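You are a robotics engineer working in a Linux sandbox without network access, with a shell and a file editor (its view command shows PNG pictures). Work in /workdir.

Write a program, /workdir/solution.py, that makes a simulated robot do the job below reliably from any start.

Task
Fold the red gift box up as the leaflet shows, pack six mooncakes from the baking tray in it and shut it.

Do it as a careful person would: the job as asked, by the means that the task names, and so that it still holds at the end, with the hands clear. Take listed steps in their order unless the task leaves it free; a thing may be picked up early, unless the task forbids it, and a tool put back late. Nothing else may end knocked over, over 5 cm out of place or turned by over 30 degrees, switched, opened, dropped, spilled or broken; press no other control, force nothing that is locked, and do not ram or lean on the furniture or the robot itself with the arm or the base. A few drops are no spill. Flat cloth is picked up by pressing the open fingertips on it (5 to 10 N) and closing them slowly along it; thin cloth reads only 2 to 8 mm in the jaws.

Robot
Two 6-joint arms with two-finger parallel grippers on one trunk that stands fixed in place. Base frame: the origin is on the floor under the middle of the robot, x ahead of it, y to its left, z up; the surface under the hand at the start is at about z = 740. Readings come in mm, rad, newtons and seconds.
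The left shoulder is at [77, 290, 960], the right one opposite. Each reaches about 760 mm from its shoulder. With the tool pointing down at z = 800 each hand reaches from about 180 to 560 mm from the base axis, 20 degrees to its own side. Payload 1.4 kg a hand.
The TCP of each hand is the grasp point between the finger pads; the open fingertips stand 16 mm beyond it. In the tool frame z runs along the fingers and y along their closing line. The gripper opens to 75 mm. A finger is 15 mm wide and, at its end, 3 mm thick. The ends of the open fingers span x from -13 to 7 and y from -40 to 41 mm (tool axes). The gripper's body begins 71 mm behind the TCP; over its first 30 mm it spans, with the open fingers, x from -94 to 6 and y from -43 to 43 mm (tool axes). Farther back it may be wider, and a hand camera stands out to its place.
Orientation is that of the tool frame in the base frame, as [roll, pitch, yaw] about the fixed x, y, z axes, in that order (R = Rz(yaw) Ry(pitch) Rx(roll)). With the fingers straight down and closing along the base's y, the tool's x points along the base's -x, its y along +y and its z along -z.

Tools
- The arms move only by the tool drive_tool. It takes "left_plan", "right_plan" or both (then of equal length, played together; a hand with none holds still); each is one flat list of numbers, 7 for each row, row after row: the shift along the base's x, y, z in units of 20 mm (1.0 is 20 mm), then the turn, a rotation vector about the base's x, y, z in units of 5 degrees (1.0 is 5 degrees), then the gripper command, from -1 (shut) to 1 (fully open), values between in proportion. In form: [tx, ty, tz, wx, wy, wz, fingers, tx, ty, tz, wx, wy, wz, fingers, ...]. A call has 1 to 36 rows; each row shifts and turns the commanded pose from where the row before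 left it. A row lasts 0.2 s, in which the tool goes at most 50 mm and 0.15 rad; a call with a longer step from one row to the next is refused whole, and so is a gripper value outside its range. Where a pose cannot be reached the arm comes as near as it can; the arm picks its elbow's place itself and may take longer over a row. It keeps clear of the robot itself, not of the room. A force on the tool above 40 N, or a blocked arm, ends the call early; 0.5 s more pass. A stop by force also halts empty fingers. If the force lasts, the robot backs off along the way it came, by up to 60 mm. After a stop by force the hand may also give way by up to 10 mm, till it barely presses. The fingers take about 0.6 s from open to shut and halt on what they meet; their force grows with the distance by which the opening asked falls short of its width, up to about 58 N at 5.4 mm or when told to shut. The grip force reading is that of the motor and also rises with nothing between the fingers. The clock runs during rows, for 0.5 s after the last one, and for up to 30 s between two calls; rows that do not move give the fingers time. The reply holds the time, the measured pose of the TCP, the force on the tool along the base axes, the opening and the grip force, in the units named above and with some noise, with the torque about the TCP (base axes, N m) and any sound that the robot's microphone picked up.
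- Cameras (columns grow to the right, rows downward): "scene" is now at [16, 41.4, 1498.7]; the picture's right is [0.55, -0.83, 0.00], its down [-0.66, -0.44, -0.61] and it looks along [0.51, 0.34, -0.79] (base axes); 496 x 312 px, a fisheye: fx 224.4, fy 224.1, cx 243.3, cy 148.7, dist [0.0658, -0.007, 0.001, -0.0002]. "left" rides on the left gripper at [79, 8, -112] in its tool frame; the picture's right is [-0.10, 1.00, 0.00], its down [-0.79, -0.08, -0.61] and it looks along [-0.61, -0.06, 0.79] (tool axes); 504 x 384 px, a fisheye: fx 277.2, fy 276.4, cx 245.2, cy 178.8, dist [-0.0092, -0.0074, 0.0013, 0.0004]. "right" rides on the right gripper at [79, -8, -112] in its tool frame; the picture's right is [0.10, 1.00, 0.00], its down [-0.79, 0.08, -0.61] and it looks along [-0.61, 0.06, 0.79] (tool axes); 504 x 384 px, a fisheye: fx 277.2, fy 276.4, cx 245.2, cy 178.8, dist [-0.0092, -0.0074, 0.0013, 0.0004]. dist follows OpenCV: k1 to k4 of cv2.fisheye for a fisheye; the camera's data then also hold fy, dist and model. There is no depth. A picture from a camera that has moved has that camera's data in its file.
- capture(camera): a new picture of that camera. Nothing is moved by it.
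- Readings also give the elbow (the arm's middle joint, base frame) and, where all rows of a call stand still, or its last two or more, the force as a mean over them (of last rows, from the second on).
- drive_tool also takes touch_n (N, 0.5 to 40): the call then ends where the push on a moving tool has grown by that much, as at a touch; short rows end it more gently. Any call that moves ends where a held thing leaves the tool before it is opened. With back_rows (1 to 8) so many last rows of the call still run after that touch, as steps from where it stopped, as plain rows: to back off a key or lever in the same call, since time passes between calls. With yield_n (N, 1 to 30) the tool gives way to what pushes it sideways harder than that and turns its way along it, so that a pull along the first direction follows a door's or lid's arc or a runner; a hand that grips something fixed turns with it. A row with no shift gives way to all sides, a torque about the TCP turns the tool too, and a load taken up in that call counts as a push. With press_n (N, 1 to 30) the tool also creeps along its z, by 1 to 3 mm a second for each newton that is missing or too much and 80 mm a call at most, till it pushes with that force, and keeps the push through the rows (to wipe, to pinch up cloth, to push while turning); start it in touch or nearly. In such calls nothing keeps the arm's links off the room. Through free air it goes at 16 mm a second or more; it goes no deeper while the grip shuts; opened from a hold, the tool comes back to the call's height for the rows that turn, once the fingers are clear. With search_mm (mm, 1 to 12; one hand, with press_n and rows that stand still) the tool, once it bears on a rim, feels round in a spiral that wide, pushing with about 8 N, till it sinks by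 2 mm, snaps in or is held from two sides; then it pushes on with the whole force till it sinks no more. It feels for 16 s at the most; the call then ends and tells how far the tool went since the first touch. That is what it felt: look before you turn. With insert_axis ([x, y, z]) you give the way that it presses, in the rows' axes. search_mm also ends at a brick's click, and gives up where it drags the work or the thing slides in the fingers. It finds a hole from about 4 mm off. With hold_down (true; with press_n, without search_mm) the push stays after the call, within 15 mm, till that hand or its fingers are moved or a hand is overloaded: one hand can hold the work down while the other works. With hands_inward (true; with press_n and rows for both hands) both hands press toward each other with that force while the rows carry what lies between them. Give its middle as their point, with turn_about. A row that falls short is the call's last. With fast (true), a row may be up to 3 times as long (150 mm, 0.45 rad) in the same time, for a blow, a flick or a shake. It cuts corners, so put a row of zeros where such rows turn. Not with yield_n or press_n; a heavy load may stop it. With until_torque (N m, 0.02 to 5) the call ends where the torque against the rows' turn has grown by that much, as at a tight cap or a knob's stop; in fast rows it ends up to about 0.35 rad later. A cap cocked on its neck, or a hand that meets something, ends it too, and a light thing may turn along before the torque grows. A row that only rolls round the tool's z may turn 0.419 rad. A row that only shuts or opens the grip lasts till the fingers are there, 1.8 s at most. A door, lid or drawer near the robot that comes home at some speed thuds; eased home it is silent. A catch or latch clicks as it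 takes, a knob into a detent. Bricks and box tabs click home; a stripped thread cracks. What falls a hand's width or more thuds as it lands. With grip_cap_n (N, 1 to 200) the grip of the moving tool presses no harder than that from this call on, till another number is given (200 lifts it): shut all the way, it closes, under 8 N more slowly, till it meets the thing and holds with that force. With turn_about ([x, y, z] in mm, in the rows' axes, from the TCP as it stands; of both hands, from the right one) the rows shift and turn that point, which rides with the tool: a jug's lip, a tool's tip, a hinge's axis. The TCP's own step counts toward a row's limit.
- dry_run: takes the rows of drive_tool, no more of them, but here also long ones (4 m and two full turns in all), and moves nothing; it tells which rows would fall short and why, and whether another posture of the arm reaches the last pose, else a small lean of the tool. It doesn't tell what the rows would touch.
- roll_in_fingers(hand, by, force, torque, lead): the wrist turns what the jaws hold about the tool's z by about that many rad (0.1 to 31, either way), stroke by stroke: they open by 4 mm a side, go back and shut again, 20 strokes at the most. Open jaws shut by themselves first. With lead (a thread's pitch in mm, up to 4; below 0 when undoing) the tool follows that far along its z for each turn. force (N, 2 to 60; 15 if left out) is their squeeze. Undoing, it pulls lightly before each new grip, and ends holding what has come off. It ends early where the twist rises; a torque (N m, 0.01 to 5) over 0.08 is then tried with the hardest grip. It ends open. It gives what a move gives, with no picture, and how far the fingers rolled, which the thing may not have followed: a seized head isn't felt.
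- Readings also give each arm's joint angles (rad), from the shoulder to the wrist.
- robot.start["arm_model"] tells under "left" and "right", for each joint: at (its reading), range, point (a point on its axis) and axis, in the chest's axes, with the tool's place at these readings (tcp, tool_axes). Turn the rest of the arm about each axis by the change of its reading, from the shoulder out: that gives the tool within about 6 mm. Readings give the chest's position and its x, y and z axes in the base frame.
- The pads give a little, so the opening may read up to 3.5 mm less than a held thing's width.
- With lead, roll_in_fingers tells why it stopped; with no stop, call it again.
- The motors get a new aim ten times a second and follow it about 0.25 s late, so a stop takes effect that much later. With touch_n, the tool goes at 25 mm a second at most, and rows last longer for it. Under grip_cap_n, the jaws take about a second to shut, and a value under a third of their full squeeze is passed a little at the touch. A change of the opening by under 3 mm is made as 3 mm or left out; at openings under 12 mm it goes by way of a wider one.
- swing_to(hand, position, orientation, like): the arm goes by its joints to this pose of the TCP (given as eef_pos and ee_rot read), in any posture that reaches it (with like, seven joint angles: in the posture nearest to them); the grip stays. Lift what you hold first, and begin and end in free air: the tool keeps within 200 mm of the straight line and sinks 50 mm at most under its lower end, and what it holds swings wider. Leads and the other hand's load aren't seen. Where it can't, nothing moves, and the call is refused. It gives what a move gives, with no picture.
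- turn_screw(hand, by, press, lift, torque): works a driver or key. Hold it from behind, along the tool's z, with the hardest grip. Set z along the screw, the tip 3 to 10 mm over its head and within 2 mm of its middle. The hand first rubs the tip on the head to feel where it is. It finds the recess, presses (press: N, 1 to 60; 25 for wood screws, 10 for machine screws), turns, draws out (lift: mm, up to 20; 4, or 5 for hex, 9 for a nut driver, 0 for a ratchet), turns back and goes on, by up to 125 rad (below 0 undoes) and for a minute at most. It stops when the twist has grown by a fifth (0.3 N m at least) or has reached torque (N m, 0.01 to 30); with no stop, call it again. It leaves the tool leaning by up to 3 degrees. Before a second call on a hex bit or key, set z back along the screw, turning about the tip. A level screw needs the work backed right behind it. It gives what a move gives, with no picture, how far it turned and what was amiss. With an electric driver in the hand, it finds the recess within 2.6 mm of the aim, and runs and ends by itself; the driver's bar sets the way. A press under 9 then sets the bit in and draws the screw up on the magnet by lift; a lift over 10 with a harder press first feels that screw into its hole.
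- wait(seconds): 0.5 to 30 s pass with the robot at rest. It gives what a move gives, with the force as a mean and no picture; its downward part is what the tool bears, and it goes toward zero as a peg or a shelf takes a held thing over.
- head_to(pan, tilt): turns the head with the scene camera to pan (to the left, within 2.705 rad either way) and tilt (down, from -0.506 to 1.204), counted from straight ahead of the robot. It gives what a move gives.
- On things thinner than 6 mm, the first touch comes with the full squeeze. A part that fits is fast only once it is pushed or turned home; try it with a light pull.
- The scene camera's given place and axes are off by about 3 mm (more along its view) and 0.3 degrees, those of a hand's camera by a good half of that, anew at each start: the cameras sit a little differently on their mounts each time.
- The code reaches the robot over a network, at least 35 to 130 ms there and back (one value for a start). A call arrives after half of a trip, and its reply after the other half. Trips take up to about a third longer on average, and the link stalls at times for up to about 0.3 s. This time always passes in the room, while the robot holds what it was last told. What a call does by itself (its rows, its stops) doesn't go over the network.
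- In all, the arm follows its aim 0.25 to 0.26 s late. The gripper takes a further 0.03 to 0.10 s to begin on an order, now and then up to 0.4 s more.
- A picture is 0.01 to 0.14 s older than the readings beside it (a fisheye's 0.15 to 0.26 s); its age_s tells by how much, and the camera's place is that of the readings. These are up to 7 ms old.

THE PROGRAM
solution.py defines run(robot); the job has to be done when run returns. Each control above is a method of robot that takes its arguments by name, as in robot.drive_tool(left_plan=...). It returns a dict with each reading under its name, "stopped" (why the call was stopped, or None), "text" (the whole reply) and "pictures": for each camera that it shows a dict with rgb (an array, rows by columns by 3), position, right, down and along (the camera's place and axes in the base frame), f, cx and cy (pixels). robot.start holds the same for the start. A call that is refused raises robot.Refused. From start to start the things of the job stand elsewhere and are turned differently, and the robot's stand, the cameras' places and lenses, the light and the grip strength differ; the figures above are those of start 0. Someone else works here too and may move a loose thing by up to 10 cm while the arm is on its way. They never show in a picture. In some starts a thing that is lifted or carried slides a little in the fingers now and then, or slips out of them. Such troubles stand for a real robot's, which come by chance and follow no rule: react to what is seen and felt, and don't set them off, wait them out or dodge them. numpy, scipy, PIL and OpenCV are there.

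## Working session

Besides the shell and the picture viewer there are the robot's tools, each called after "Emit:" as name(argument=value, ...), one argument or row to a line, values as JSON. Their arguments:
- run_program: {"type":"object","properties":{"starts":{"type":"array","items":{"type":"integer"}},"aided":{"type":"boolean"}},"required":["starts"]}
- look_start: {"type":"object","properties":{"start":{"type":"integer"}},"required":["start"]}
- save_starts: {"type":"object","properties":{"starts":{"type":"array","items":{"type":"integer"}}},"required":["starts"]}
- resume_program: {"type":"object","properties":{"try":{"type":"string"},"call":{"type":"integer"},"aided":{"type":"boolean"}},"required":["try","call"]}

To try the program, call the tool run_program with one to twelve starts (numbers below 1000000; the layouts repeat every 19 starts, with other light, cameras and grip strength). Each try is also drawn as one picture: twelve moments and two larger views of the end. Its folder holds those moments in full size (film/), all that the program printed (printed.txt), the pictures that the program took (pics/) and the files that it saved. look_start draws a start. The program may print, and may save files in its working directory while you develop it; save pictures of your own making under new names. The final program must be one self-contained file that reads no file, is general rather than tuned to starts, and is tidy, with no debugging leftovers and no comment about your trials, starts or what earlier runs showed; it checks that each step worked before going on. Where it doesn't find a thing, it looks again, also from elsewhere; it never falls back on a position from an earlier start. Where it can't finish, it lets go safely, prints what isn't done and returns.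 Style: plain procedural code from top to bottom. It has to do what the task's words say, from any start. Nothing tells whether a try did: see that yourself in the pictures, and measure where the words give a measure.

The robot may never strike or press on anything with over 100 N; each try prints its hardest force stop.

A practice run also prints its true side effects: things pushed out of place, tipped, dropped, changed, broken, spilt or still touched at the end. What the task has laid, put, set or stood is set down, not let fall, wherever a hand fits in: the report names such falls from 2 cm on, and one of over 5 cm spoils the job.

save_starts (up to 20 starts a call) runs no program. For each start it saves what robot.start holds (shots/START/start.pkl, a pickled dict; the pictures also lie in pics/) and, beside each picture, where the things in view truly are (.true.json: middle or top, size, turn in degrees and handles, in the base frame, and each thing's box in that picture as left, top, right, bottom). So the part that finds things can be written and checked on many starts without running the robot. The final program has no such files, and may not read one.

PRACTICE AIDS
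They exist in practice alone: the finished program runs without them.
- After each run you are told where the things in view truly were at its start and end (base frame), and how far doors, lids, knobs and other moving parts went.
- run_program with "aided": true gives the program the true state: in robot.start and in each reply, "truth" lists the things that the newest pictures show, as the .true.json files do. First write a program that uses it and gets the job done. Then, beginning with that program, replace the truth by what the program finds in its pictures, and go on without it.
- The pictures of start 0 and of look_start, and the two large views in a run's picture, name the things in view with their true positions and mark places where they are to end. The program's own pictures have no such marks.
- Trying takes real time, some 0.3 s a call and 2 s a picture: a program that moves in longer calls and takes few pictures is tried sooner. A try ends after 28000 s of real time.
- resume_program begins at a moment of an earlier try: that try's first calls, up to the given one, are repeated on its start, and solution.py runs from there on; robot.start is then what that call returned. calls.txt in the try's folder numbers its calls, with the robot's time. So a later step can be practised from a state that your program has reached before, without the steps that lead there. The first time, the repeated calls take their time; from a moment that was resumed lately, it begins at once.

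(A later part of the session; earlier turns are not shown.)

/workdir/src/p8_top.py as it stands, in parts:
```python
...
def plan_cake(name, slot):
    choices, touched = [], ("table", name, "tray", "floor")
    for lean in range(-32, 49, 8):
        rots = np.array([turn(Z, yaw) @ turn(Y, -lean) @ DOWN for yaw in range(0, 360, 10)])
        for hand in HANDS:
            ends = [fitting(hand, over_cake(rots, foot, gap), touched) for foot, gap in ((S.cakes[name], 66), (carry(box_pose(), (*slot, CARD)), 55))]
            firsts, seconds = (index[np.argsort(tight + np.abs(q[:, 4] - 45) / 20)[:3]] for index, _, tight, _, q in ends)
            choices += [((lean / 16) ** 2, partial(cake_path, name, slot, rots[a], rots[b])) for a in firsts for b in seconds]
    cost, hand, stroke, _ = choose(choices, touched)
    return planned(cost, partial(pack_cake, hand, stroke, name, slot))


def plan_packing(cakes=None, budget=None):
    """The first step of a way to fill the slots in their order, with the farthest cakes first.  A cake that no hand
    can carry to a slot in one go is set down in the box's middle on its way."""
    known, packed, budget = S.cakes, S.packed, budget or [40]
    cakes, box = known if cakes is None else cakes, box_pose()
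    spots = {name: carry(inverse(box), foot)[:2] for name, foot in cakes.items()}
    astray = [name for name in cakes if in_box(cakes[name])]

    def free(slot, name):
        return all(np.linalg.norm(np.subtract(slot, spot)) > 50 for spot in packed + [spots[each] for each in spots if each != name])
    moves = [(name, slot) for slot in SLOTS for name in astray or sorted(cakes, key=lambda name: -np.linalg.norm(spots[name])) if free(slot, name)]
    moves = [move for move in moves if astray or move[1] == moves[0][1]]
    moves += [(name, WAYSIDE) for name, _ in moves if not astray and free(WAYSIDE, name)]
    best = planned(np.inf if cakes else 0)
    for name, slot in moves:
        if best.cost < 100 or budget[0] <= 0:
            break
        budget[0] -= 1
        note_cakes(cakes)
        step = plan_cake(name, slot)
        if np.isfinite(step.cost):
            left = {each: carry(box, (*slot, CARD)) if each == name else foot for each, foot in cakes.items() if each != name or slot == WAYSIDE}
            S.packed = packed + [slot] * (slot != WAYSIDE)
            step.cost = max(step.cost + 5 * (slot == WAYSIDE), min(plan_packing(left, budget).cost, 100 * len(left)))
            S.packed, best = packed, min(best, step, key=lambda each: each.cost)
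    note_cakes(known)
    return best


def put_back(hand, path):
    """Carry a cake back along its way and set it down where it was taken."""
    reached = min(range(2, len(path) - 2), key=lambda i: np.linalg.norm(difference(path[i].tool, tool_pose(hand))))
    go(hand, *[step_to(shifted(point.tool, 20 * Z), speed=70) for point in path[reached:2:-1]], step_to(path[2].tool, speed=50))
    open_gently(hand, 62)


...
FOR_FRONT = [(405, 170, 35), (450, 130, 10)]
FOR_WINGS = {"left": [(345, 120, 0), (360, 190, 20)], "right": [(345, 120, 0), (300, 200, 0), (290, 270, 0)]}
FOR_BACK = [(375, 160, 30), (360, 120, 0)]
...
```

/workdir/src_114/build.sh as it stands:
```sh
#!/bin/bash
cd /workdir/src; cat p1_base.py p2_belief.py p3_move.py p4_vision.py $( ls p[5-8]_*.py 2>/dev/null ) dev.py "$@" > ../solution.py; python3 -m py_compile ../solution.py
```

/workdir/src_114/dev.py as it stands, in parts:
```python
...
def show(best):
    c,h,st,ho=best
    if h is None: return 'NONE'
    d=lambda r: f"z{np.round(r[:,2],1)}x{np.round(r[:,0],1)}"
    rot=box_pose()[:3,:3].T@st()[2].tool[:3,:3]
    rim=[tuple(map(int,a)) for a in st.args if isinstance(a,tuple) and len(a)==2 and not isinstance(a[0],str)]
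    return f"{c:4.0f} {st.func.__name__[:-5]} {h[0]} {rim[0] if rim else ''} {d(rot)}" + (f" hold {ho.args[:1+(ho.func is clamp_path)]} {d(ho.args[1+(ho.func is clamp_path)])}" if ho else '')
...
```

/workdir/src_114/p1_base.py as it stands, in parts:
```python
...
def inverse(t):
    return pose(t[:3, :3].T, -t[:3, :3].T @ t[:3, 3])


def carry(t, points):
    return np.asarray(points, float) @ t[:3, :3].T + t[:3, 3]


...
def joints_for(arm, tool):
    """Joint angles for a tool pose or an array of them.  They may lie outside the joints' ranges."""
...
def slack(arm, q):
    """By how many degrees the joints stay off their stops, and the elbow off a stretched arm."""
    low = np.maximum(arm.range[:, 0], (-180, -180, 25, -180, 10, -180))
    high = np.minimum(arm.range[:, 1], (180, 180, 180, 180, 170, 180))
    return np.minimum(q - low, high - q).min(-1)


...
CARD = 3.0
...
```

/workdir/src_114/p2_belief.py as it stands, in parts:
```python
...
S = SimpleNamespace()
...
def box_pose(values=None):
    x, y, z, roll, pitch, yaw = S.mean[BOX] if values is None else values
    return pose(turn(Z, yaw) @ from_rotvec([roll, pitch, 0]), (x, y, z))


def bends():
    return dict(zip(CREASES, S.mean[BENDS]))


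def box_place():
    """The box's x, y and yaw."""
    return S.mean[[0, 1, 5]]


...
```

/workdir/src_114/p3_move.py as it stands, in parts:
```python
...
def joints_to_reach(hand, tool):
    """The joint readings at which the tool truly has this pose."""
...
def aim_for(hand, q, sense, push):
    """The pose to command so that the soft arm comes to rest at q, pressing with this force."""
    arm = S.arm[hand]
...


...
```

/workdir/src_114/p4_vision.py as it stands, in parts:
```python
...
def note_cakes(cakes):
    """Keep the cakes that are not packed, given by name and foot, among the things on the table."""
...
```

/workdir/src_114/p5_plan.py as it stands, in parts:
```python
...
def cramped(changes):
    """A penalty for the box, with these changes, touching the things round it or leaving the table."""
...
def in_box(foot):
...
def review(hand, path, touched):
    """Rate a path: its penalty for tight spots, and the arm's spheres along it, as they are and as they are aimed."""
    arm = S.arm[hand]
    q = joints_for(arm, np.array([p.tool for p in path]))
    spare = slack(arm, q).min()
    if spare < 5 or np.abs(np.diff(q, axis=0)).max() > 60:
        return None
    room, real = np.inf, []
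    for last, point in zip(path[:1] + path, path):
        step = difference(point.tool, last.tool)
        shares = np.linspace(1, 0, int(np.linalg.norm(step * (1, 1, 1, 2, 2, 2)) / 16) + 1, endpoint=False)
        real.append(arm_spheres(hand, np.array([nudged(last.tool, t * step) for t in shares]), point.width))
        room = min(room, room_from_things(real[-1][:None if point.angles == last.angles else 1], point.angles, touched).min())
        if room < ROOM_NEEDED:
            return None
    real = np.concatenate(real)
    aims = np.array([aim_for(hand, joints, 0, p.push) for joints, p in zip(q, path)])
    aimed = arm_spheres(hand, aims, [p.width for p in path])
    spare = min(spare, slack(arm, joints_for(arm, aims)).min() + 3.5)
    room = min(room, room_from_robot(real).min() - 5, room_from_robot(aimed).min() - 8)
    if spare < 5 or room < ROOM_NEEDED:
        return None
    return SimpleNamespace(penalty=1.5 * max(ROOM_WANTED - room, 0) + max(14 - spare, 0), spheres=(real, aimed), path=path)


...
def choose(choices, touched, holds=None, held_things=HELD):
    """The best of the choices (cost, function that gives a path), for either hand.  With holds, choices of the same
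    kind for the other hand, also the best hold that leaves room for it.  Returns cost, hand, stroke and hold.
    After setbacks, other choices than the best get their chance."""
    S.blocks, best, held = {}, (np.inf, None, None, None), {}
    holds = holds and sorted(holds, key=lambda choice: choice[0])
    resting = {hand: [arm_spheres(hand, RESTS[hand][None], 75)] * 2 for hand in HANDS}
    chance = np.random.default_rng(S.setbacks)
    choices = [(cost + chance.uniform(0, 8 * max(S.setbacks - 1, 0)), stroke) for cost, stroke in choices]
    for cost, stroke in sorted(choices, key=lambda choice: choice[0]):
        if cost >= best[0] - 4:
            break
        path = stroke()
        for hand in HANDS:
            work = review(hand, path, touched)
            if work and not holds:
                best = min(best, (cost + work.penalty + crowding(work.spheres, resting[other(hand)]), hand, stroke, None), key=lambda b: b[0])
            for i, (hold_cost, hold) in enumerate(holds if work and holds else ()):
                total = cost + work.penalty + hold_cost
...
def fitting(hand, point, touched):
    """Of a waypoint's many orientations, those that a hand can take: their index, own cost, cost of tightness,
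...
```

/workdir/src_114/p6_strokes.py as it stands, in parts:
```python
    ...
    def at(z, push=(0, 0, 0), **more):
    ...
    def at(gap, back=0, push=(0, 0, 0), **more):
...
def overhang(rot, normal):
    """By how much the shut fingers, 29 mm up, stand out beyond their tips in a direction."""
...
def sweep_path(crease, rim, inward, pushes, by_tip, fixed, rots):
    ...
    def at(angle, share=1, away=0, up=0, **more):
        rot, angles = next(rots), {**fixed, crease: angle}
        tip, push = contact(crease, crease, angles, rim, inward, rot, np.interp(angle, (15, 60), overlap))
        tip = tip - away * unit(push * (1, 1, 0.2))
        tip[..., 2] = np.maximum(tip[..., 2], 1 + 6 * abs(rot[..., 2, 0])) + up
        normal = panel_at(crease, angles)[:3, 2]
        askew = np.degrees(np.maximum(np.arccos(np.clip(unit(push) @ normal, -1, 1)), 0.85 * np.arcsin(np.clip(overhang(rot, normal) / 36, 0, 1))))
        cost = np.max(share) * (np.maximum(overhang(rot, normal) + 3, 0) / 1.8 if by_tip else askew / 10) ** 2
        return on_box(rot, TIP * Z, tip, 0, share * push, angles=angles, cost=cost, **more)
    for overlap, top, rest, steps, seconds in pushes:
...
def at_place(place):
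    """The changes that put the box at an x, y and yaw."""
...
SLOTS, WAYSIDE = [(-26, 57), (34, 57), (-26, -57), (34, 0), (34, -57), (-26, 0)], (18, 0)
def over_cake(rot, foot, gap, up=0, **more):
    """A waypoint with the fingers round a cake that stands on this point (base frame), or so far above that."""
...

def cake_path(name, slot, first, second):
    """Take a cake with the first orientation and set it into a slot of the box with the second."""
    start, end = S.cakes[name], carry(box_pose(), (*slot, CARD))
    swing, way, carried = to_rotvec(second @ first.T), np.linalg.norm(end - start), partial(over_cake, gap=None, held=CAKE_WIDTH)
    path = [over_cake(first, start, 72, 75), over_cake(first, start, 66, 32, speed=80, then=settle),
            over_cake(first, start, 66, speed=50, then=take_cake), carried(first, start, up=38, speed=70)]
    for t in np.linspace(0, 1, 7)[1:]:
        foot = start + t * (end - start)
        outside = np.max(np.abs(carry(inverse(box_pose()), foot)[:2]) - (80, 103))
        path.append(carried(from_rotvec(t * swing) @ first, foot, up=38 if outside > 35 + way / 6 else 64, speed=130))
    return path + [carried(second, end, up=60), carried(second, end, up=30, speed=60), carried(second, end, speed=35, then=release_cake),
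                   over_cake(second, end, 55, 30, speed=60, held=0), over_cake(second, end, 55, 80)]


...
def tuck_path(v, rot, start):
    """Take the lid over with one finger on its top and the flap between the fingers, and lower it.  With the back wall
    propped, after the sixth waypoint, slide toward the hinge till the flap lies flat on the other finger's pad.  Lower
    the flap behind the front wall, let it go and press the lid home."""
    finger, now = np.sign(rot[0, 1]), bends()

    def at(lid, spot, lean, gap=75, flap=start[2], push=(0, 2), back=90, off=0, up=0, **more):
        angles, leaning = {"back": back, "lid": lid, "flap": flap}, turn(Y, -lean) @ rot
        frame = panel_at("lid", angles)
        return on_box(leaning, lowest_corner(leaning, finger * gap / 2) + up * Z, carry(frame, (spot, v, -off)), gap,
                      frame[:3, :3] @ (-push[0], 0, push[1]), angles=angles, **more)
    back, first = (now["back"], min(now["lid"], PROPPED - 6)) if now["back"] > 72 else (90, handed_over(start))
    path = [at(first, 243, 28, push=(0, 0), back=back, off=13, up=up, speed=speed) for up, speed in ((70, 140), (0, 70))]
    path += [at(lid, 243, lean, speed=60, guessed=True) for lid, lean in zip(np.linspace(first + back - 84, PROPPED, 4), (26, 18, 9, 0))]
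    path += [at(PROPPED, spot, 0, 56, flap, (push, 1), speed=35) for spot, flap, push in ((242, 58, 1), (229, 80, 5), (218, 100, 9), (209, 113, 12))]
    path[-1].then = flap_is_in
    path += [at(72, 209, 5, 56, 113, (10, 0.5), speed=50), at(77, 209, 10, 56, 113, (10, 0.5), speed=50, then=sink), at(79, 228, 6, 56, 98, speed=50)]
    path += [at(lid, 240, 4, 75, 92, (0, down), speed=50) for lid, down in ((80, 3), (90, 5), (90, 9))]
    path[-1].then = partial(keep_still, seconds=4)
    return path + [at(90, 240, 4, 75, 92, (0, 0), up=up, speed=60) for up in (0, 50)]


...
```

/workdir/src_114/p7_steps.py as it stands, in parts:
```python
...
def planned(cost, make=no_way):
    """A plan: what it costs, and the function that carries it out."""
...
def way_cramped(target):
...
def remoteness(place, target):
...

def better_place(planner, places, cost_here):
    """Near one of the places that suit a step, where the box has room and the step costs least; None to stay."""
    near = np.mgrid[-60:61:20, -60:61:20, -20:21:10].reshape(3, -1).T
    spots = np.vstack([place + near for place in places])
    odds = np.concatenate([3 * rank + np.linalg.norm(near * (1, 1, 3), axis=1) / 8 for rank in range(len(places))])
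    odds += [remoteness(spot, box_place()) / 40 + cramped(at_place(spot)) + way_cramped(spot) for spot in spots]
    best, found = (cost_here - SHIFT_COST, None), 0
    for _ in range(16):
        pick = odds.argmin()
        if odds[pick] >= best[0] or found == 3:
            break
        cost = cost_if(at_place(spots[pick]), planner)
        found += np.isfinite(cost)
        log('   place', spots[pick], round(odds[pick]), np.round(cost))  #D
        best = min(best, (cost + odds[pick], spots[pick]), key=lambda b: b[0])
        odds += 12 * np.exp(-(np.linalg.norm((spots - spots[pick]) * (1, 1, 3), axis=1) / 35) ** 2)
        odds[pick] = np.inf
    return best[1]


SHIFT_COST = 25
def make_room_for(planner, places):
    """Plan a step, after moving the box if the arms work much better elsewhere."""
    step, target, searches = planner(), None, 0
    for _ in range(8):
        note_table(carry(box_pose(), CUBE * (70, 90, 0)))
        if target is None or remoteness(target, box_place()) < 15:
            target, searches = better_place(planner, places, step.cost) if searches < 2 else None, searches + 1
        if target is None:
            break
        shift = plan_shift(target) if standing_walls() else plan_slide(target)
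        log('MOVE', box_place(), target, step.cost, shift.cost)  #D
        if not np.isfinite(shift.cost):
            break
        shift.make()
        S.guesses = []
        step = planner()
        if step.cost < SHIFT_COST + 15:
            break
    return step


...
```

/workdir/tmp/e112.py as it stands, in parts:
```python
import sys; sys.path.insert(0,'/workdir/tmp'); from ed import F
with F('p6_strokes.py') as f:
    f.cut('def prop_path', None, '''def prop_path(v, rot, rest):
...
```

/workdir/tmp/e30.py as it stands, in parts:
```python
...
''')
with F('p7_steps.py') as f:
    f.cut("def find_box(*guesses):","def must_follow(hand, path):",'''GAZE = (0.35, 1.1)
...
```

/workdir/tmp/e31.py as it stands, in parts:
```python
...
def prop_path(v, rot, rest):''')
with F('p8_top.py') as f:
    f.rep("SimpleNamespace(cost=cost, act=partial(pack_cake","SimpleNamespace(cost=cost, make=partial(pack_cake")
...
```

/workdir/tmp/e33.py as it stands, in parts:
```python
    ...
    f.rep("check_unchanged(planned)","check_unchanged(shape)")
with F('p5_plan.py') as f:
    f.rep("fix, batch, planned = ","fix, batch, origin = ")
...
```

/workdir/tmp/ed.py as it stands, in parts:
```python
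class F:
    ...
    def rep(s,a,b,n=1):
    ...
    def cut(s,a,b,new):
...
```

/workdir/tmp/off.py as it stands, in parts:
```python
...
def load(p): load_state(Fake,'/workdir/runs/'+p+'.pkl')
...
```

```bash
cd /workdir/src; grep -n -A8 "^def slack" p1_base.py; grep -n -A22 "^def begin" p1_base.py p2_belief.py | cut -c1-200; cat dev.py | cut -c1-220; cat ../tmp/lay.py
```

```text
145:def slack(arm, q):
146-    """By how many degrees the joints stay off their stops, and the elbow off a stretched arm."""
147-    low = np.maximum(arm.range[:, 0], (-180, -180, 25, -180, 10, -180))
148-    high = np.minimum(arm.range[:, 1], (180, 180, 180, 180, 170, 180))
149-    return np.minimum(q - low, high - q).min(-1)
150-
151-
152-def weight_on_joints(tool, points, axes):
153-    """Rough torque of the arm's own weight about each joint, N m."""
p2_belief.py:13:def begin(robot):
p2_belief.py-14-    S.robot, S.now = robot, robot.start
p2_belief.py-15-    S.arm = {h: arm_from(h, robot.start["arm_model"][h], np.array(robot.start["chest position"])) for h in HANDS}
p2_belief.py-16-    S.aim = {h: read_pose(h) for h in HANDS}
p2_belief.py-17-    S.gap = {h: S.now[h + "_finger_gap"] for h in HANDS}
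p2_belief.py-18-    S.sense = {h: np.zeros(6) for h in HANDS}
p2_belief.py-19-    S.goal = {h: None for h in HANDS}
p2_belief.py-20-    S.blocks, S.things, S.cakes, S.packed, S.clicks, S.setbacks, S.refusals = {}, {}, {}, [], 0, 0, 0
p2_belief.py-21-    S.unseen, S.finished, S.tries, S.guesses, S.gaze = {}, set(), Counter(), [], None
p2_belief.py-22-    S.holding, S.worked, S.table = set(), set(), np.empty((0, 2))
p2_belief.py-23-    S.mean = np.r_[350, 150, TABLE, np.zeros(23), ARM_USUAL, ARM_USUAL]
p2_belief.py-24-    S.cov = np.diag(np.r_[100, 100, 0.05, 0.01, 0.01, 45, [0.3] * 14, 2.5, 2.5, 4, 0.3, 0.3, 0.3, ARM_SPREAD, ARM_SPREAD] ** 2)
p2_belief.py-25-
p2_belief.py-26-
p2_belief.py-27-def read_pose(hand):
p2_belief.py-28-    return pose(Rotation.from_euler("xyz", S.now[hand + "_ee_rot"]).as_matrix(), S.now[hand + "_eef_pos"])
p2_belief.py-29-
p2_belief.py-30-
p2_belief.py-31-def read_joints(hand):
p2_belief.py-32-    return joints_for(S.arm[hand], read_pose(hand))
p2_belief.py-33-
p2_belief.py-34-
p2_belief.py-35-def tool_pose(hand):

# ---------------------------------------------------------------- development only
import pickle, os, time, traceback
np.set_printoptions(precision=1, suppress=True, linewidth=220)
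LOG = open('log.txt', 'w')
TRUE_NAMES = {'front wall': 'front', 'wall top': 'top', 'inner wall': 'inner', 'back wall': 'back', 'lid': 'lid', 'left lid wing': 'left wing', 'right lid wing': 'right wing'}
def log(*a):
    print(*a, file=LOG, flush=True)
def truth(reply=None):
    out = {}
    for t in (reply or S.last).get('truth', []):
        n = t['name']
        if n == 'red gift box': out['box'] = (*t['centre'], t['yaw'] + 90, t['tilt'])
        elif n.startswith('red gift box ') and 'now' in t:
            n = n[13:]; n = TRUE_NAMES.get(n, n)
            out[n if n in CREASES else 'flap'] = t['now']
    return out
def short(n): return ''.join(w[0] for w in n.split()) if ' ' in n else n
def tstr(t=None):
    t = t or truth()
    return ' '.join(f"{short(k)}={np.round(v).astype(int)}" for k, v in t.items() if k == 'box' or abs(v - (S.seen.get(k, 0))) >= 1.5 or (S.goal['left'] and k in S.goal['left'].angles) or (S.goal['right'] and k in S.goal
S.calls = 0; S.seen = {}; S.stepwise = 0; S.marks = 0; S.last = {}
def notes(a): return [l[:120] for l in a['text'].split('\n') if not l.startswith(('stops so far', 'time', 'left_', 'right_', 'chest', 'head pan', 'left joints', 'right joints')) and l.strip()]
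def trace(kind, a, b):
    if kind == 'drive':
        B = inverse(box_pose())
        for h in b:
            tip = carry(B @ tool_pose(h), TIP * Z); g = S.goal[h]
            e = tip - carry(B @ g.tool, TIP * Z) if g else 0
            log(f"#{S.calls} t={a['time']:.0f} {h[0]} tip", tip, 'e', e, [round(v) for k, v in g.angles.items() if k in CREASES] if g else '', 'F', B[:3, :3] @ a[h + '_contact_force'], 'gap', a[h + '_finger_gap'], a[h + 
    elif kind == 'picture':
        b.call = S.calls; b.truth = truth(a); b.cakes = [t['centre'] for t in a.get('truth', []) if t['name'] == 'mooncake']
        pickle.dump(({k: v for k, v in vars(b).items() if k not in ('smooth', 'red', 'warm', 'rgb', 'hidden')}, np.packbits(b.hidden), S.mean, S.cov.astype(np.float32), cv2.imencode('.png', b.rgb)[1]), open(f'w{S.calls:0
    elif kind == 'seen':
        fit, view = a, b; t = view.truth
        im = cv2.resize(view.rgb[:, :, ::-1], None, fx=2, fy=2, interpolation=cv2.INTER_CUBIC)
        cs, _ = cv2.findContours(view.hidden.astype(np.uint8), cv2.RETR_LIST, cv2.CHAIN_APPROX_NONE)
        cv2.drawContours(im, [c * 2 for c in cs], -1, (200, 100, 0), 1)
        if fit is not None:
            for p, ok in zip(fit.pixels, fit.agree): cv2.circle(im, tuple(np.round(2 * p + .5).astype(int)), 1, (0, 255, 0) if ok else (255, 0, 255), -1)
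            off = ' '.join(f'{short(k)}={v:.0f}/{t[k]:.0f}' for k, v in bends().items() if k in t and abs(v - t[k]) > 4)
            log(f"#{view.call} look {view.name} n={len(fit.agree)} ok={fit.agree.mean():.2f} chi={fit.surprise:.0f} mis={misfit(view, S.mean):.0f} box", box_place(), 'err', box_place() - np.array(t['box'])[[0, 1, 3]] if 
            if view.name == 'scene': S.seen.update(t)
        cv2.putText(im, f'#{view.call}', (5, 25), 0, .8, (0, 255, 255), 2)
        cv2.imwrite(f'v{view.call:03d}_{view.name}.jpg', im)
def checkpoint(what):
    S.marks += 1
    pickle.dump({k: v for k, v in vars(S).items() if k not in ('robot', 'view', 'blocks', 'goal')}, open(f'state_{S.calls}.pkl', 'wb'))
    log('DONE', what, 'call', S.calls, 't', round(S.now['time']), '|', ' '.join(f'{short(k)}={v:.0f}' for k, v in S.seen.items() if k != 'box' and abs(v) > 2))
def load_state(robot, path):
    S.unseen, S.finished, S.tries, S.guesses, S.holding, S.worked = {}, set(), Counter(), [], set(), set(CREASES); S.refusals = 0; vars(S).update(pickle.load(open(path, 'rb'))); S.robot = robot; S.blocks = {}; S.goal = {
def show(best):
    c,h,st,ho=best
    if h is None: return 'NONE'
    d=lambda r: f"z{np.round(r[:,2],1)}x{np.round(r[:,0],1)}"
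    rot=box_pose()[:3,:3].T@st()[2].tool[:3,:3]
    rim=[tuple(map(int,a)) for a in st.args if isinstance(a,tuple) and len(a)==2 and not isinstance(a[0],str)]
    return f"{c:4.0f} {st.func.__name__[:-5]} {h[0]} {rim[0] if rim else ''} {d(rot)}" + (f" hold {ho.args[:1+(ho.func is clamp_path)]} {d(ho.args[1+(ho.func is clamp_path)])}" if ho else '')
_carry_out = carry_out
def carry_out(hand, stroke, hold, touched):
    log('PLAN', show((0, hand, stroke, hold))); _carry_out(hand, stroke, hold, touched)
def peek(cam='scene'):
    ask('capture', camera=cam); log('peek', tstr())
def adopt(robot, path):
    begin(robot); S.gaze = GAZE
    if os.path.exists(path):
        vars(S).update(pickle.load(open(path, 'rb'))); ask('capture', camera='scene'); find_box(); return
    ask('capture', camera='scene'); t = truth()
    log(t); expect({**LOCKED, 'left back ear': 87, 'right back ear': 87, 'left wing': 101, 'right wing': 101, 'back': 30, 'lid': 0, 'flap': 50}, 2); expect(dict(x=t['box'][0], y=t['box'][1], yaw=t['box'][3]), 4)
    S.packed, S.clicks = list(SLOTS), 2
    find_box(); views = [S.view]; look('left'); foot = find_leaflet(views + [S.view])
    if foot is not None: note_leaflet(foot)
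    if not S.packed: find_box(); find_loose_cakes()
    S.table = np.array([[[150, -200]], [[150, 500]], [[600, 500]], [[600, -200]]], np.float32)
    for hand in HANDS:
        first = inspect(hand, box_pose()[:3, 3], 130); inspect(hand, box_pose()[:3, 3], 110, first); go_to_rest(hand)
    find_box()
    pickle.dump({k: vars(S)[k] for k in ('mean', 'cov', 'things', 'table', 'packed', 'clicks', 'cakes')}, open(path, 'wb'))
def run(robot):
    global STOP_AT
    try:
        import json
        if robot.start['time'] > 0:
            path, STOP_AT, stepwise, done = min(json.load(open('/workdir/tmp/resume.json')).items(), key=lambda e: abs(float(e[0]) - robot.start['time']))[1]
            if 'state_' in path: load_state(robot, path)
            else: adopt(robot, path)
            S.stepwise = stepwise
            for step in job_steps()[:done]: S.finished.add(step.what)
            S.tries = Counter(); [doubt(n, 0) for n in CREASES]
        else:
            begin(robot); survey()
        if robot.start['time'] > 0 and os.path.exists('/workdir/tmp/exp.py'): exec(open('/workdir/tmp/exp.py').read(), globals())
        else: work_through(job_steps())
        log('FINISHED')
    except Exception: log(traceback.format_exc()[-700:]); log('FAILED'); clear_hands()
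STOP_AT = None
exec(open('/workdir/tmp/off.py').read())
LEAF={0:(650,540,-95),1:(302,765,-37),2:(722,519,-75),3:(738,530,-73),4:(682,552,-89),5:(758,437,-91),6:(718,546,-95),7:(239,637,-49),8:(226,639,-45),9:(246,591,-46),10:(313,652,-61),11:(857,424,-71),12:(363,770,-25),13:(282,681,-57),14:(759,443,-81),15:(366,664,-29),16:(303,655,-51),17:(419,703,-40),18:(730,468,-85)}
LAY={}
for i in range(19):
    tr=[t for c in ('scene','left','right') for t in json.load(open(f'/workdir/shots/{i}/pics/000_{c}.true.json'))['things']]
    b=[t for t in tr if t['name']=='red gift box'][0]
    cakes=[np.array([*c,743.5]) for c in {tuple(t['centre'][:2]) for t in tr if t['name']=='mooncake'}]
    LAY[i]=((*b['centre'][:2],b['yaw']+90),cakes)
def layout(i):
    S.things={}; S.cakes={}; note_cakes({f"cake {k}": f for k, f in enumerate(LAY[i][1])}); note_tray(LAY[i][1]); note_leaflet(pose(turn(Z,LEAF[i][2]),(*LEAF[i][:2],740))); setbox(*LAY[i][0])
st1=dict(side=86); st2=dict(side=87,ear=90); st3=dict(side=90,ear=90,front=90,top=82,inner=98)
def cost(job):
    c,touched,h=job; return round(min(choose(c,('table',*touched),h)[0],999))
DIAG=[1,7,8,9,10,12,13,15,16,17]
```

```bash
cd /workdir/src; cat > /tmp/e1.py <<'EOF'
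import sys; sys.path.insert(0,'/workdir/tmp')
from ed import F
with F('p6_strokes.py') as f:
    f.rep("""    path += [at(72, 209, 5, 56, 113, (10, 0.5), speed=50), at(77, 209, 10, 56, 113, (10, 0.5), speed=50, then=sink), at(79, 228, 6, 56, 98, speed=50)]
    path += [at(lid, 240, 4, 75, 92, (0, down), speed=50) for lid, down in ((80, 3), (90, 5), (90, 9))]""",
"""    path += [at(73, 209, 5, 56, 113, (10, 0.5), speed=50), at(80, 209, 10, 56, 113, (10, 1.5), speed=50, then=sink), at(83, 228, 6, 56, 98, speed=50)]
    path += [at(lid, 240, 4, 75, 92, (0, down), speed=50) for lid, down in ((85, 3), (90, 5), (90, 9))]""")
    f.rep("""        cost = np.max(share) * (np.maximum(overhang(rot, normal) + 3, 0) / 1.8 if by_tip else askew / 10) ** 2
""","""        misses = askew > np.interp(angle, (12, 36), (67, 55))
        cost = np.max(share) * (np.maximum(overhang(rot, normal) + 3, 0) / 1.8 if by_tip else askew / 10 + 10 * misses) ** 2
""")
    f.rep("""    start, end = S.cakes[name], carry(box_pose(), (*slot, CARD))
""","""    start, end, gap = S.cakes[name], carry(box_pose(), (*slot, CARD)), opening_for(name)
""")
    f.rep("""    path = [over_cake(first, start, 72, 75), over_cake(first, start, 66, 32, speed=80, then=settle),
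            over_cake(first, start, 66, speed=50, then=take_cake), carried(first, start, up=38, speed=70)]""",
"""    path = [over_cake(first, start, gap + 6, 75), over_cake(first, start, gap, 32, speed=80, then=settle),
            over_cake(first, start, gap, speed=50, then=take_cake), carried(first, start, up=38, speed=70)]""")
    f.rep("""def cake_path(name, slot, first, second):""","""def opening_for(name):
    return 58 if in_box(S.cakes[name]) else 66


def cake_path(name, slot, first, second):""")
with F('p8_top.py') as f:
    f.rep("""            ends = [fitting(hand, over_cake(rots, foot, gap), touched) for foot, gap in ((S.cakes[name], 66), (carry(box_pose(), (*slot, CARD)), 55))]
""","""            ends = [fitting(hand, over_cake(rots, foot, gap), touched) for foot, gap in feet]
""")
    f.rep("""    choices, touched = [], ("table", name, "tray", "floor")
""","""    choices, touched = [], ("table", name, "tray", "floor")
    feet = (S.cakes[name], opening_for(name)), (carry(box_pose(), (*slot, CARD)), 55)
""")
    f.rep("""    best = planned(np.inf if cakes else 0)
""","""    nearly = [name for name in astray if cdist([spots[name]], SLOTS).min() < 18]
    best = planned(150, partial(leave_cake, nearly[0])) if nearly else planned(np.inf if cakes else 0)
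""")
    f.rep("""def put_back(hand, path):""","""def leave_cake(name):
    \"\"\"Count a cake as packed that stands a little off its slot, where no hand can take it again.\"\"\"
    S.packed = S.packed + [tuple(carry(inverse(box_pose()), S.cakes[name])[:2])]
    note_cakes({each: foot for each, foot in S.cakes.items() if each != name})


def put_back(hand, path):""")
    f.rep("""FOR_WINGS = {"left": [(345, 120, 0), (360, 190, 20)],""","""FOR_WINGS = {"left": [(345, 120, 0), (360, 190, 20), (380, 240, -5)],""")
with F('p7_steps.py') as f:
    f.cut("def better_place(planner, places, cost_here):","        pick = odds.argmin()",'''def better_place(planner, places, cost_here, stuck):
    """Near one of the places that suit a step, where the box has room and the step costs least; None to stay.
    The more the step is stuck, the less its present place is worth, and the wider the search goes."""
    width, near = 1 + stuck / 2, np.mgrid[-60:61:20, -60:61:20, -20:21:10].reshape(3, -1).T
    spots = np.vstack([place + width * near for place in places])

    def round_about(place):
        return 12 * np.exp(-(np.linalg.norm((spots - place) * (1, 1, 3), axis=1) / (35 * width)) ** 2)
    odds = np.concatenate([3 * rank + np.linalg.norm(near * (1, 1, 3), axis=1) / 8 for rank in range(len(places))])
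    odds += [remoteness(spot, box_place()) / 40 + cramped(at_place(spot)) + way_cramped(spot) for spot in spots]
    odds += stuck * round_about(box_place())
    best, found = (cost_here + 12 * stuck - SHIFT_COST, None), 0
    for _ in range(16 + 8 * stuck):
''')
    f.rep("""        odds += 12 * np.exp(-(np.linalg.norm((spots - spots[pick]) * (1, 1, 3), axis=1) / 35) ** 2)
""","""        odds += round_about(spots[pick])
""")
    f.rep("""    step, target, searches = planner(), None, 0
""","""    step, target, searches = planner(), None, [0, np.clip(S.setbacks - 1, 0, 3)]
""")
    f.rep("""            target, searches = better_place(planner, places, step.cost) if searches < 2 else None, searches + 1
""","""            target = better_place(planner, places, step.cost, searches.pop()) if searches else None
""")
with F('p5_plan.py') as f:
    f.rep("""    aims = np.array([aim_for(hand, joints, 0, p.push) for joints, p in zip(q, path)])
""","""    aims = np.array([aim_for(hand, joints_to_reach(hand, p.tool), 0, p.push) for p in path])
""")
    f.rep("slack(arm, joints_for(arm, aims)).min() + 3.5)","slack(arm, joints_for(arm, aims), 21).min() + 3.5)")
    f.rep("""    holds = holds and sorted(holds, key=lambda choice: choice[0])
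    resting""","""    resting""")
    f.rep("""    choices = [(cost + chance.uniform(0, 8 * max(S.setbacks - 1, 0)), stroke) for cost, stroke in choices]
    for cost, stroke in sorted(choices, key=lambda choice: choice[0]):
""","""    choices, holds = (sorted([(cost + chance.uniform(0, 8 * max(S.setbacks - 1, 0)), path) for cost, path in each], key=lambda choice: choice[0])
                      for each in (choices, holds or ()))
    for cost, stroke in choices:
""")
with F('p1_base.py') as f:
    f.rep("def slack(arm, q):","def slack(arm, q, stretched=25):")
    f.rep("(-180, -180, 25, -180, 10, -180))","(-180, -180, stretched, -180, 10, -180))")
EOF
python3 /tmp/e1.py; ./build.sh; sed -n '/^def better_place/,/^def clear_hands/p' p7_steps.py; cat ../tmp/ed.py
```

```text
def better_place(planner, places, cost_here, stuck):
    """Near one of the places that suit a step, where the box has room and the step costs least; None to stay.
    The more the step is stuck, the less its present place is worth, and the wider the search goes."""
    width, near = 1 + stuck / 2, np.mgrid[-60:61:20, -60:61:20, -20:21:10].reshape(3, -1).T
    spots = np.vstack([place + width * near for place in places])

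    def round_about(place):
        return 12 * np.exp(-(np.linalg.norm((spots - place) * (1, 1, 3), axis=1) / (35 * width)) ** 2)
    odds = np.concatenate([3 * rank + np.linalg.norm(near * (1, 1, 3), axis=1) / 8 for rank in range(len(places))])
    odds += [remoteness(spot, box_place()) / 40 + cramped(at_place(spot)) + way_cramped(spot) for spot in spots]
    odds += stuck * round_about(box_place())
    best, found = (cost_here + 12 * stuck - SHIFT_COST, None), 0
    for _ in range(16 + 8 * stuck):
        pick = odds.argmin()
        if odds[pick] >= best[0] or found == 3:
            break
        cost = cost_if(at_place(spots[pick]), planner)
        found += np.isfinite(cost)
        log('   place', spots[pick], round(odds[pick]), np.round(cost))  #D
        best = min(best, (cost + odds[pick], spots[pick]), key=lambda b: b[0])
        odds += round_about(spots[pick])
        odds[pick] = np.inf
    return best[1]


SHIFT_COST = 25


def make_room_for(planner, places):
    """Plan a step, after moving the box if the arms work much better elsewhere."""
    step, target, searches = planner(), None, [0, np.clip(S.setbacks - 1, 0, 3)]
    for _ in range(8):
        note_table(carry(box_pose(), CUBE * (70, 90, 0)))
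        if target is None or remoteness(target, box_place()) < 15:
            target = better_place(planner, places, step.cost, searches.pop()) if searches else None
        if target is None:
            break
        shift = plan_shift(target) if standing_walls() else plan_slide(target)
        log('MOVE', box_place(), target, step.cost, shift.cost)  #D
        if not np.isfinite(shift.cost):
            break
        shift.make()
        S.guesses = []
        step = planner()
        if step.cost < SHIFT_COST + 15:
            break
    return step


def clear_hands():
class F:
    def __init__(s,name): s.name='/workdir/src/'+name; s.t=open(s.name).read()
    def rep(s,a,b,n=1):
        assert s.t.count(a)>=1,(s.name,a)
        assert n!=1 or s.t.count(a)==1,('many',s.name,a)
        s.t=s.t.replace(a,b); return s
    def cut(s,a,b,new):
        i=s.t.index(a); j=s.t.index(b,i+1) if b else len(s.t); s.t=s.t[:i]+new+s.t[j:]; return s
    def __enter__(s): return s
    def __exit__(s,e,*a):
        if not e: open(s.name,'w').write(s.t)
```

```bash
cd /workdir; cat > tmp/t1.py <<'EOF'
exec(open('/workdir/tmp/off.py').read())
def log(*a):
    if a[0]=='   place': print('  ',a[1],a[2],a[3],end=';')
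import sys
def P(p):
    if np.isfinite(p.cost): a=p.make.args; return show((p.cost,a[0],a[1],a[2]))
    return 'NONE'
which=sys.argv[1]
if which=='a':
    load('114_start83/state_348'); S.setbacks=0; print(box_place()); t=time.time()
    pl=partial(plan_wing_start,'left'); c=pl(); print(P(c)); print(better_place(pl,FOR_WINGS['left'],c.cost,0),time.time()-t)
    load('114_start94/state_376'); S.setbacks=0; print(box_place(), {k:round(v) for k,v in bends().items() if 'wing' in k or k in('back','lid')}); t=time.time()
    pl=partial(plan_wing_sweep,'left'); c=pl(); print(P(c)); print(better_place(pl,FOR_WINGS['left'],c.cost,0),time.time()-t)
else:
    load('114_start77/state_419'); S.setbacks=0; print(box_place(), {k:round(v) for k,v in bends().items() if 'wing' in k or k in('back','lid')}); t=time.time()
    pl=partial(plan_wing_sweep,'right'); c=pl(); print(P(c)); print(better_place(pl,FOR_WINGS['right'],c.cost,0),time.time()-t)
EOF
export OMP_NUM_THREADS=1; python3 tmp/t1.py a > tmp/a.txt 2>&1 & python3 tmp/t1.py b > tmp/b.txt 2>&1; wait; cat tmp/a.txt tmp/b.txt
```

```text
[409.7 220.9  16.1]
NONE
   [360. 190.  20.] 6 inf;   [380. 240.  -5.] 10 7.0;   [400. 210.  20.] 11 inf;   [340. 230.  30.] 13 inf;   [340. 230.  10.] 14 inf;   [320. 170.  30.] 14 inf;   [380. 190.  40.] 14 inf;   [420. 260.   5.] 15 inf;   [400. 250.  30.] 16 inf;[380. 240.  -5.] 7.999596834182739
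[441.7 123.3   8.6] {'back': 8, 'lid': -1, 'left wing': 53, 'right wing': 2}
NONE
   [365. 140.   0.] 6 12.0;   [360. 190.  20.] 6 inf;   [325. 120.  10.] 9 10.0;   [380. 240.  -5.] 9 18.0;[365. 140.   0.] 20.592798233032227
[299.6 206.1  14.4] {'back': 14, 'lid': 0, 'left wing': 106, 'right wing': 36}
NONE
   [300. 200.   0.] 4 27.0;   [290. 270.   0.] 8 12.0;   [325. 160.  20.] 11 27.0;[290. 270.   0.] 21.809970378875732
```

```bash
cd /workdir; export OMP_NUM_THREADS=1; cp solution.py tmp/sol_snapshot.py; (python3 tmp/dream.py 1 0 9 > tmp/a.txt 2>&1 & python3 tmp/dream.py 7 18 12 > tmp/b.txt 2>&1; wait) & sleep 560; cat tmp/a.txt tmp/b.txt
```

```text
1 (365, 271, 16)  mrfls[>(370, 230, 35)]shol(376, 240, 25)c0[>(370, 230, 35)]shol(373, 245, 35)c0[>(370, 230, 35)]dral(370, 230, 35)c0:18 sls:18 flsu:12 srs[>(390, 170, 10)]shil(390, 170, 10)c0:19 frsu:3 flbei:15 frbei:31 flfei:24 frfei:15 sfw:7 rfwoe[>(405, 170, 55)]shil(405, 170, 55)c0:12 pth:0 pth:3 sbw:7 slw:0 flw[>(345, 140, 0)]shil(345, 140, 0)c0:15 srw:9 frw:9 rbw:22 ff[>(355, 135, 45)]shil(355, 135, 45)c0:5 mrfc[>(335, 95, 45)]shil(335, 95, 45)c0:26 pm1:26r16 pm1:26l0 pm2:26l32 pm2:22l0 pm3:22r32 pm4:22l32 pm5:20l24 pm6:20r24 sl:21 pld:0 526s
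7 (279, 132, 54)  mrfls[>(330, 190, 45)]dral(330, 190, 54)c18[>(330, 190, 45)]shol(334, 186, 45)c0:20 sls:20 flsu:15 srs[>(390, 170, 10)]shil(390, 170, 10)c0:19 frsu:3 flbei:15 frbei:31 flfei:24 frfei:15 sfw:7 rfwoe[>(405, 170, 55)]shil(405, 170, 55)c0:12 pth:0 pth:3 sbw:7 slw[>(345, 120, 0)]shil(345, 120, 0)c0:0 flw:16 srw:12 frw:5 rbw:21 ff[>(355, 135, 45)]shil(355, 135, 45)c0:4 mrfc[>(355, 135, 65)]shil(355, 135, 65)c0:24 pm1:24r8 pm2:24r24 pm2:20l0 pm3:20l32 pm4:20l24 pm5:20l24 pm6:20l8 sl:24 pld:0 445s
```

```bash
cd /workdir; sleep 200; cat tmp/a.txt tmp/b.txt | tail -n +2 | cut -c1-900; pkill -f dream.py; cp -r src src_115
```

```text
7 (279, 132, 54)  mrfls[>(330, 190, 45)]dral(330, 190, 54)c18[>(330, 190, 45)]shol(334, 186, 45)c0:20 sls:20 flsu:15 srs[>(390, 170, 10)]shil(390, 170, 10)c0:19 frsu:3 flbei:15 frbei:31 flfei:24 frfei:15 sfw:7 rfwoe[>(405, 170, 55)]shil(405, 170, 55)c0:12 pth:0 pth:3 sbw:7 slw[>(345, 120, 0)]shil(345, 120, 0)c0:0 flw:16 srw:12 frw:5 rbw:21 ff[>(355, 135, 45)]shil(355, 135, 45)c0:4 mrfc[>(355, 135, 65)]shil(355, 135, 65)c0:24 pm1:24r8 pm2:24r24 pm2:20l0 pm3:20l32 pm4:20l24 pm5:20l24 pm6:20l8 sl:24 pld:0 445s
```

Emit:
run_program(
  starts=[95,96,97,98,99,100,101,102,103,104,105,106],
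  aided=true,
)

```text
start 95: the program ran to its end; ended at 1516 s after 660 calls; force stops 0; side effects: none; picture: runs/115_start95/film.png
truly, at the start (base frame, mm): red gift box middle [405.0, 160.0, 741.0], turned -85.0 degrees; mooncake middle [405.0, -167.0, 756.0], turned 140.0 degrees; red gift box inside top [407.0, 160.0, 743.0], turned -85.0 degrees; mooncake middle [325.0, -166.0, 756.0], turned 106.0 degrees; mooncake middle [327.0, -86.0, 756.0], turned 89.0 degrees; mooncake middle [407.0, -87.0, 756.0], turned 123.0 degrees; mooncake middle [485.0, -169.0, 756.0], turned 174.0 degrees; mooncake middle [487.0, -89.0, 756.0], turned 157.0 degrees; red gift box front wall middle [304.0, 150.0, 741.0], turned to -0.0 degrees (shut 90.0, open 0.0); red gift box wall top middle [277.0, 148.0, 741.0], turned to -0.0 degrees (shut 90.0, open 0.0); red gift box inner wall middle [249.0, 145.0, 741.0], turned to -0.0 degrees (shut 90.0, open 0.0); red gift box right front ear middle [315.0, 25.0, 741.0], turned to -0.0 degrees (shut 90.0, open 0.0); red gift box right side middle [417.0, 34.0, 741.0], turned to 0.0 degrees (shut 90.0, open 0.0); red gift box left front ear middle [291.0, 276.0, 741.0], turned to -0.0 degrees (shut 90.0, open 0.0); red gift box left side middle [393.0, 286.0, 741.0], turned to 0.0 degrees (shut 90.0, open 0.0); red gift box back wall middle [506.0, 169.0, 741.0], turned to -0.0 degrees (shut 90.0, open 0.0)
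truly, at the end (base frame, mm): red gift box inside top [349.0, 133.0, 743.0], turned -48.0 degrees; red gift box left side middle [280.0, 206.0, 766.0], turned to 91.0 degrees (shut 90.0, open 0.0); red gift box left lid wing middle [287.0, 203.0, 769.0], turned to 101.6 degrees (shut 90.0, open 0.0); baking tray middle [406.0, -127.0, 746.0], turned -91.0 degrees; red gift box back wall middle [405.0, 183.0, 766.0], turned to 89.5 degrees (shut 90.0, open 0.0); red gift box lid middle [352.0, 135.0, 787.0], turned to 93.2 degrees (shut 90.0, open 0.0); red gift box wall top middle [293.0, 82.0, 791.0], turned to 89.3 degrees (shut 90.0, open 0.0); yellow t-shirt middle [616.0, -312.0, 752.0], its own corners (two of the hem, then the upper outer ends) [[491.0, -241.0, 742.0], [504.0, -238.0, 752.0], [592.0, -322.0, 756.0], [597.0, -338.0, 745.0]], the middle of its top edge [518.0, -383.0, 749.0], 25% lying open; red gift box lid flap middle [299.0, 87.0, 764.0], turned to 86.9 degrees (shut 90.0, open 0.0); red gift box front wall middle [291.0, 80.0, 766.0], turned to 89.4 degrees (shut 90.0, open 0.0); red gift box right lid wing middle [414.0, 64.0, 768.0], turned to 96.4 degrees (shut 90.0, open 0.0); red gift box right side middle [416.0, 56.0, 766.0], turned to 89.5 degrees (shut 90.0, open 0.0)
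truly, parts that move: red gift box front wall turns from 90 (shut) to 0 (open) degrees: -0 at the start, -0 to 90.7 on the way, 89.4 at the end; red gift box wall top turns from 90 (shut) to 0 (open) degrees: -0 at the start, -0 to 97.9 on the way, 89.3 at the end; red gift box inner wall turns from 90 (shut) to 0 (open) degrees: -0 at the start, -0 to 109.2 on the way, 89.9 at the end; red gift box right front ear turns from 90 (shut) to 0 (open) degrees: -0 at the start, -26.9 to 145.1 on the way, 89.6 at the end; red gift box right side turns from 90 (shut) to 0 (open) degrees: 0 at the start, 0 to 145.8 on the way, 89.5 at the end; red gift box left front ear turns from 90 (shut) to 0 (open) degrees: -0 at the start, -28.5 to 146.7 on the way, 89.6 at the end; red gift box left side turns from 90 (shut) to 0 (open) degrees: 0 at the start, 0 to 146.8 on the way, 91 at the end; red gift box back wall turns from 90 (shut) to 0 (open) degrees: -0 at the start, -3.9 to 90.5 on the way, 89.5 at the end
Broken off while folding the right back ear in: a stroke was cut short.

start 96: the program ran to its end; ended at 1515 s after 686 calls; force stops 0; side effects: none; picture: runs/115_start96/film.png
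truly, at the start (base frame, mm): red gift box middle [365.0, 271.0, 741.0], turned -74.0 degrees; mooncake middle [495.0, -54.0, 756.0], turned -115.0 degrees; red gift box inside top [366.0, 272.0, 743.0], turned -74.0 degrees; mooncake middle [454.0, 15.0, 756.0], turned -81.0 degrees; mooncake middle [523.0, 56.0, 756.0], turned -64.0 degrees; mooncake middle [564.0, -13.0, 756.0], turned -98.0 degrees; mooncake middle [605.0, -82.0, 756.0], turned -132.0 degrees; mooncake middle [536.0, -122.0, 756.0], turned -149.0 degrees; red gift box front wall middle [267.0, 244.0, 741.0], turned to -0.0 degrees (shut 90.0, open 0.0); red gift box right side middle [399.0, 150.0, 741.0], turned to 0.0 degrees (shut 90.0, open 0.0); red gift box right front ear middle [300.0, 122.0, 741.0], turned to -0.0 degrees (shut 90.0, open 0.0); red gift box wall top middle [240.0, 236.0, 741.0], turned to -0.0 degrees (shut 90.0, open 0.0); red gift box inner wall middle [214.0, 229.0, 741.0], turned to -0.0 degrees (shut 90.0, open 0.0); red gift box back wall middle [462.0, 299.0, 741.0], turned to -0.0 degrees (shut 90.0, open 0.0); red gift box right back ear middle [496.0, 178.0, 741.0], turned to 0.0 degrees (shut 90.0, open 0.0); red gift box left side middle [330.0, 393.0, 741.0], turned to 0.0 degrees (shut 90.0, open 0.0)
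truly, at the end (base frame, mm): red gift box inside top [326.0, 137.0, 743.0], turned -46.0 degrees; red gift box left side middle [255.0, 209.0, 766.0], turned to 89.9 degrees (shut 90.0, open 0.0); red gift box back wall middle [381.0, 190.0, 766.0], turned to 87.8 degrees (shut 90.0, open 0.0); red gift box lid middle [330.0, 141.0, 787.0], turned to 94.9 degrees (shut 90.0, open 0.0); red gift box wall top middle [272.0, 85.0, 791.0], turned to 82.1 degrees (shut 90.0, open 0.0); gift box leaflet middle [300.0, 760.0, 873.0], turned -31.0 degrees; red gift box lid flap middle [278.0, 91.0, 764.0], turned to 84.9 degrees (shut 90.0, open 0.0); red gift box inner wall middle [275.0, 87.0, 767.0], turned to 97.0 degrees (shut 90.0, open 0.0); red gift box front wall middle [270.0, 83.0, 766.0], turned to 89.5 degrees (shut 90.0, open 0.0); red gift box right lid wing middle [393.0, 72.0, 769.0], turned to 101.5 degrees (shut 90.0, open 0.0); red gift box right side middle [396.0, 63.0, 766.0], turned to 89.9 degrees (shut 90.0, open 0.0)
truly, parts that move: red gift box front wall turns from 90 (shut) to 0 (open) degrees: -0 at the start, -0 to 90.6 on the way, 89.5 at the end; red gift box right side turns from 90 (shut) to 0 (open) degrees: 0 at the start, 0 to 148.7 on the way, 89.9 at the end; red gift box right front ear turns from 90 (shut) to 0 (open) degrees: -0 at the start, -36.9 to 147.3 on the way, 89.6 at the end; red gift box wall top turns from 90 (shut) to 0 (open) degrees: -0 at the start, -0 to 98.2 on the way, 82.1 at the end; red gift box inner wall turns from 90 (shut) to 0 (open) degrees: -0 at the start, -0 to 108.8 on the way, 97 at the end; red gift box back wall turns from 90 (shut) to 0 (open) degrees: -0 at the start, -1.3 to 90.5 on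 the way, 87.8 at the end; red gift box right back ear turns from 90 (shut) to 0 (open) degrees: 0 at the start, -18.1 to 169.8 on the way, 92.9 at the end; red gift box left side turns from 90 (shut) to 0 (open) degrees: 0 at the start, 0 to 146.2 on the way, 89.9 at the end

start 97: the program ran to its end; ended at 1625 s after 718 calls; force stops 0; side effects: none; picture: runs/115_start97/film.png
truly, at the start (base frame, mm): red gift box middle [438.0, 181.0, 741.0], turned -72.0 degrees; mooncake middle [402.0, -154.0, 756.0], turned 135.0 degrees; red gift box inside top [439.0, 182.0, 743.0], turned -72.0 degrees; mooncake middle [322.0, -145.0, 756.0], turned 101.0 degrees; mooncake middle [410.0, -74.0, 756.0], turned 118.0 degrees; mooncake middle [330.0, -66.0, 756.0], turned 84.0 degrees; mooncake middle [489.0, -82.0, 756.0], turned 152.0 degrees; mooncake middle [481.0, -162.0, 756.0], turned 169.0 degrees; red gift box wall top middle [315.0, 142.0, 741.0], turned to -0.0 degrees (shut 90.0, open 0.0); red gift box inner wall middle [289.0, 133.0, 741.0], turned to -0.0 degrees (shut 90.0, open 0.0); red gift box front wall middle [341.0, 150.0, 741.0], turned to -0.0 degrees (shut 90.0, open 0.0); baking tray middle [406.0, -114.0, 746.0], turned -96.0 degrees; red gift box left front ear middle [302.0, 270.0, 741.0], turned to -0.0 degrees (shut 90.0, open 0.0); red gift box right front ear middle [379.0, 30.0, 741.0], turned to -0.0 degrees (shut 90.0, open 0.0); red gift box left side middle [399.0, 301.0, 741.0], turned to 0.0 degrees (shut 90.0, open 0.0); red gift box right side middle [476.0, 61.0, 741.0], turned to 0.0 degrees (shut 90.0, open 0.0)
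truly, at the end (base frame, mm): red gift box inside top [346.0, 116.0, 743.0], turned -47.0 degrees; red gift box left side middle [275.0, 190.0, 766.0], turned to 89.6 degrees (shut 90.0, open 0.0); red gift box left lid wing middle [283.0, 187.0, 769.0], turned to 99.5 degrees (shut 90.0, open 0.0); baking tray middle [406.0, -114.0, 746.0], turned -96.0 degrees; red gift box back wall middle [401.0, 167.0, 766.0], turned to 88.9 degrees (shut 90.0, open 0.0); red gift box lid middle [349.0, 119.0, 787.0], turned to 93.8 degrees (shut 90.0, open 0.0); yellow t-shirt middle [616.0, -312.0, 752.0], its own corners (two of the hem, then the upper outer ends) [[491.0, -241.0, 742.0], [504.0, -238.0, 752.0], [592.0, -322.0, 756.0], [597.0, -338.0, 745.0]], the middle of its top edge [518.0, -383.0, 749.0], 25% lying open; red gift box wall top middle [290.0, 65.0, 791.0], turned to 80.7 degrees (shut 90.0, open 0.0); red gift box lid flap middle [296.0, 70.0, 764.0], turned to 86.2 degrees (shut 90.0, open 0.0); red gift box inner wall middle [293.0, 68.0, 768.0], turned to 98.3 degrees (shut 90.0, open 0.0); red gift box front wall middle [288.0, 63.0, 766.0], turned to 89.5 degrees (shut 90.0, open 0.0); red gift box right side middle [413.0, 40.0, 766.0], turned to 90.0 degrees (shut 90.0, open 0.0); red gift box right lid wing middle [410.0, 49.0, 769.0], turned to 100.9 degrees (shut 90.0, open 0.0)
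truly, parts that move: red gift box wall top turns from 90 (shut) to 0 (open) degrees: -0 at the start, -0 to 98.4 on the way, 80.7 at the end; red gift box inner wall turns from 90 (shut) to 0 (open) degrees: -0 at the start, -0 to 109.5 on the way, 98.3 at the end; red gift box front wall turns from 90 (shut) to 0 (open) degrees: -0 at the start, -0 to 90.6 on the way, 89.5 at the end; red gift box left front ear turns from 90 (shut) to 0 (open) degrees: -0 at the start, -38.2 to 147 on the way, 89.6 at the end; red gift box right front ear turns from 90 (shut) to 0 (open) degrees: -0 at the start, -61.6 to 148.5 on the way, 89.6 at the end; red gift box left side turns from 90 (shut) to 0 (open) degrees: 0 at the start, 0 to 149 on the way, 89.6 at the end; red gift box right side turns from 90 (shut) to 0 (open) degrees: 0 at the start, 0 to 155.6 on the way, 90 at the end; red gift box left back ear turns from 90 (shut) to 0 (open) degrees: 0 at the start, -38.1 to 146.6 on the way, 89.5 at the end
Broken off while folding the right back ear in: a stroke was cut short.
Broken off while folding the right back ear in: a stroke was cut short.
Broken off while folding the right back ear in: a stroke was cut short.
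Broken off while packing mooncake 5: a stroke was cut short.

start 98: the program ran to its end; ended at 2030 s after 879 calls; force stops 1, the hardest at 40 N; side effects: none; picture: runs/115_start98/film.png
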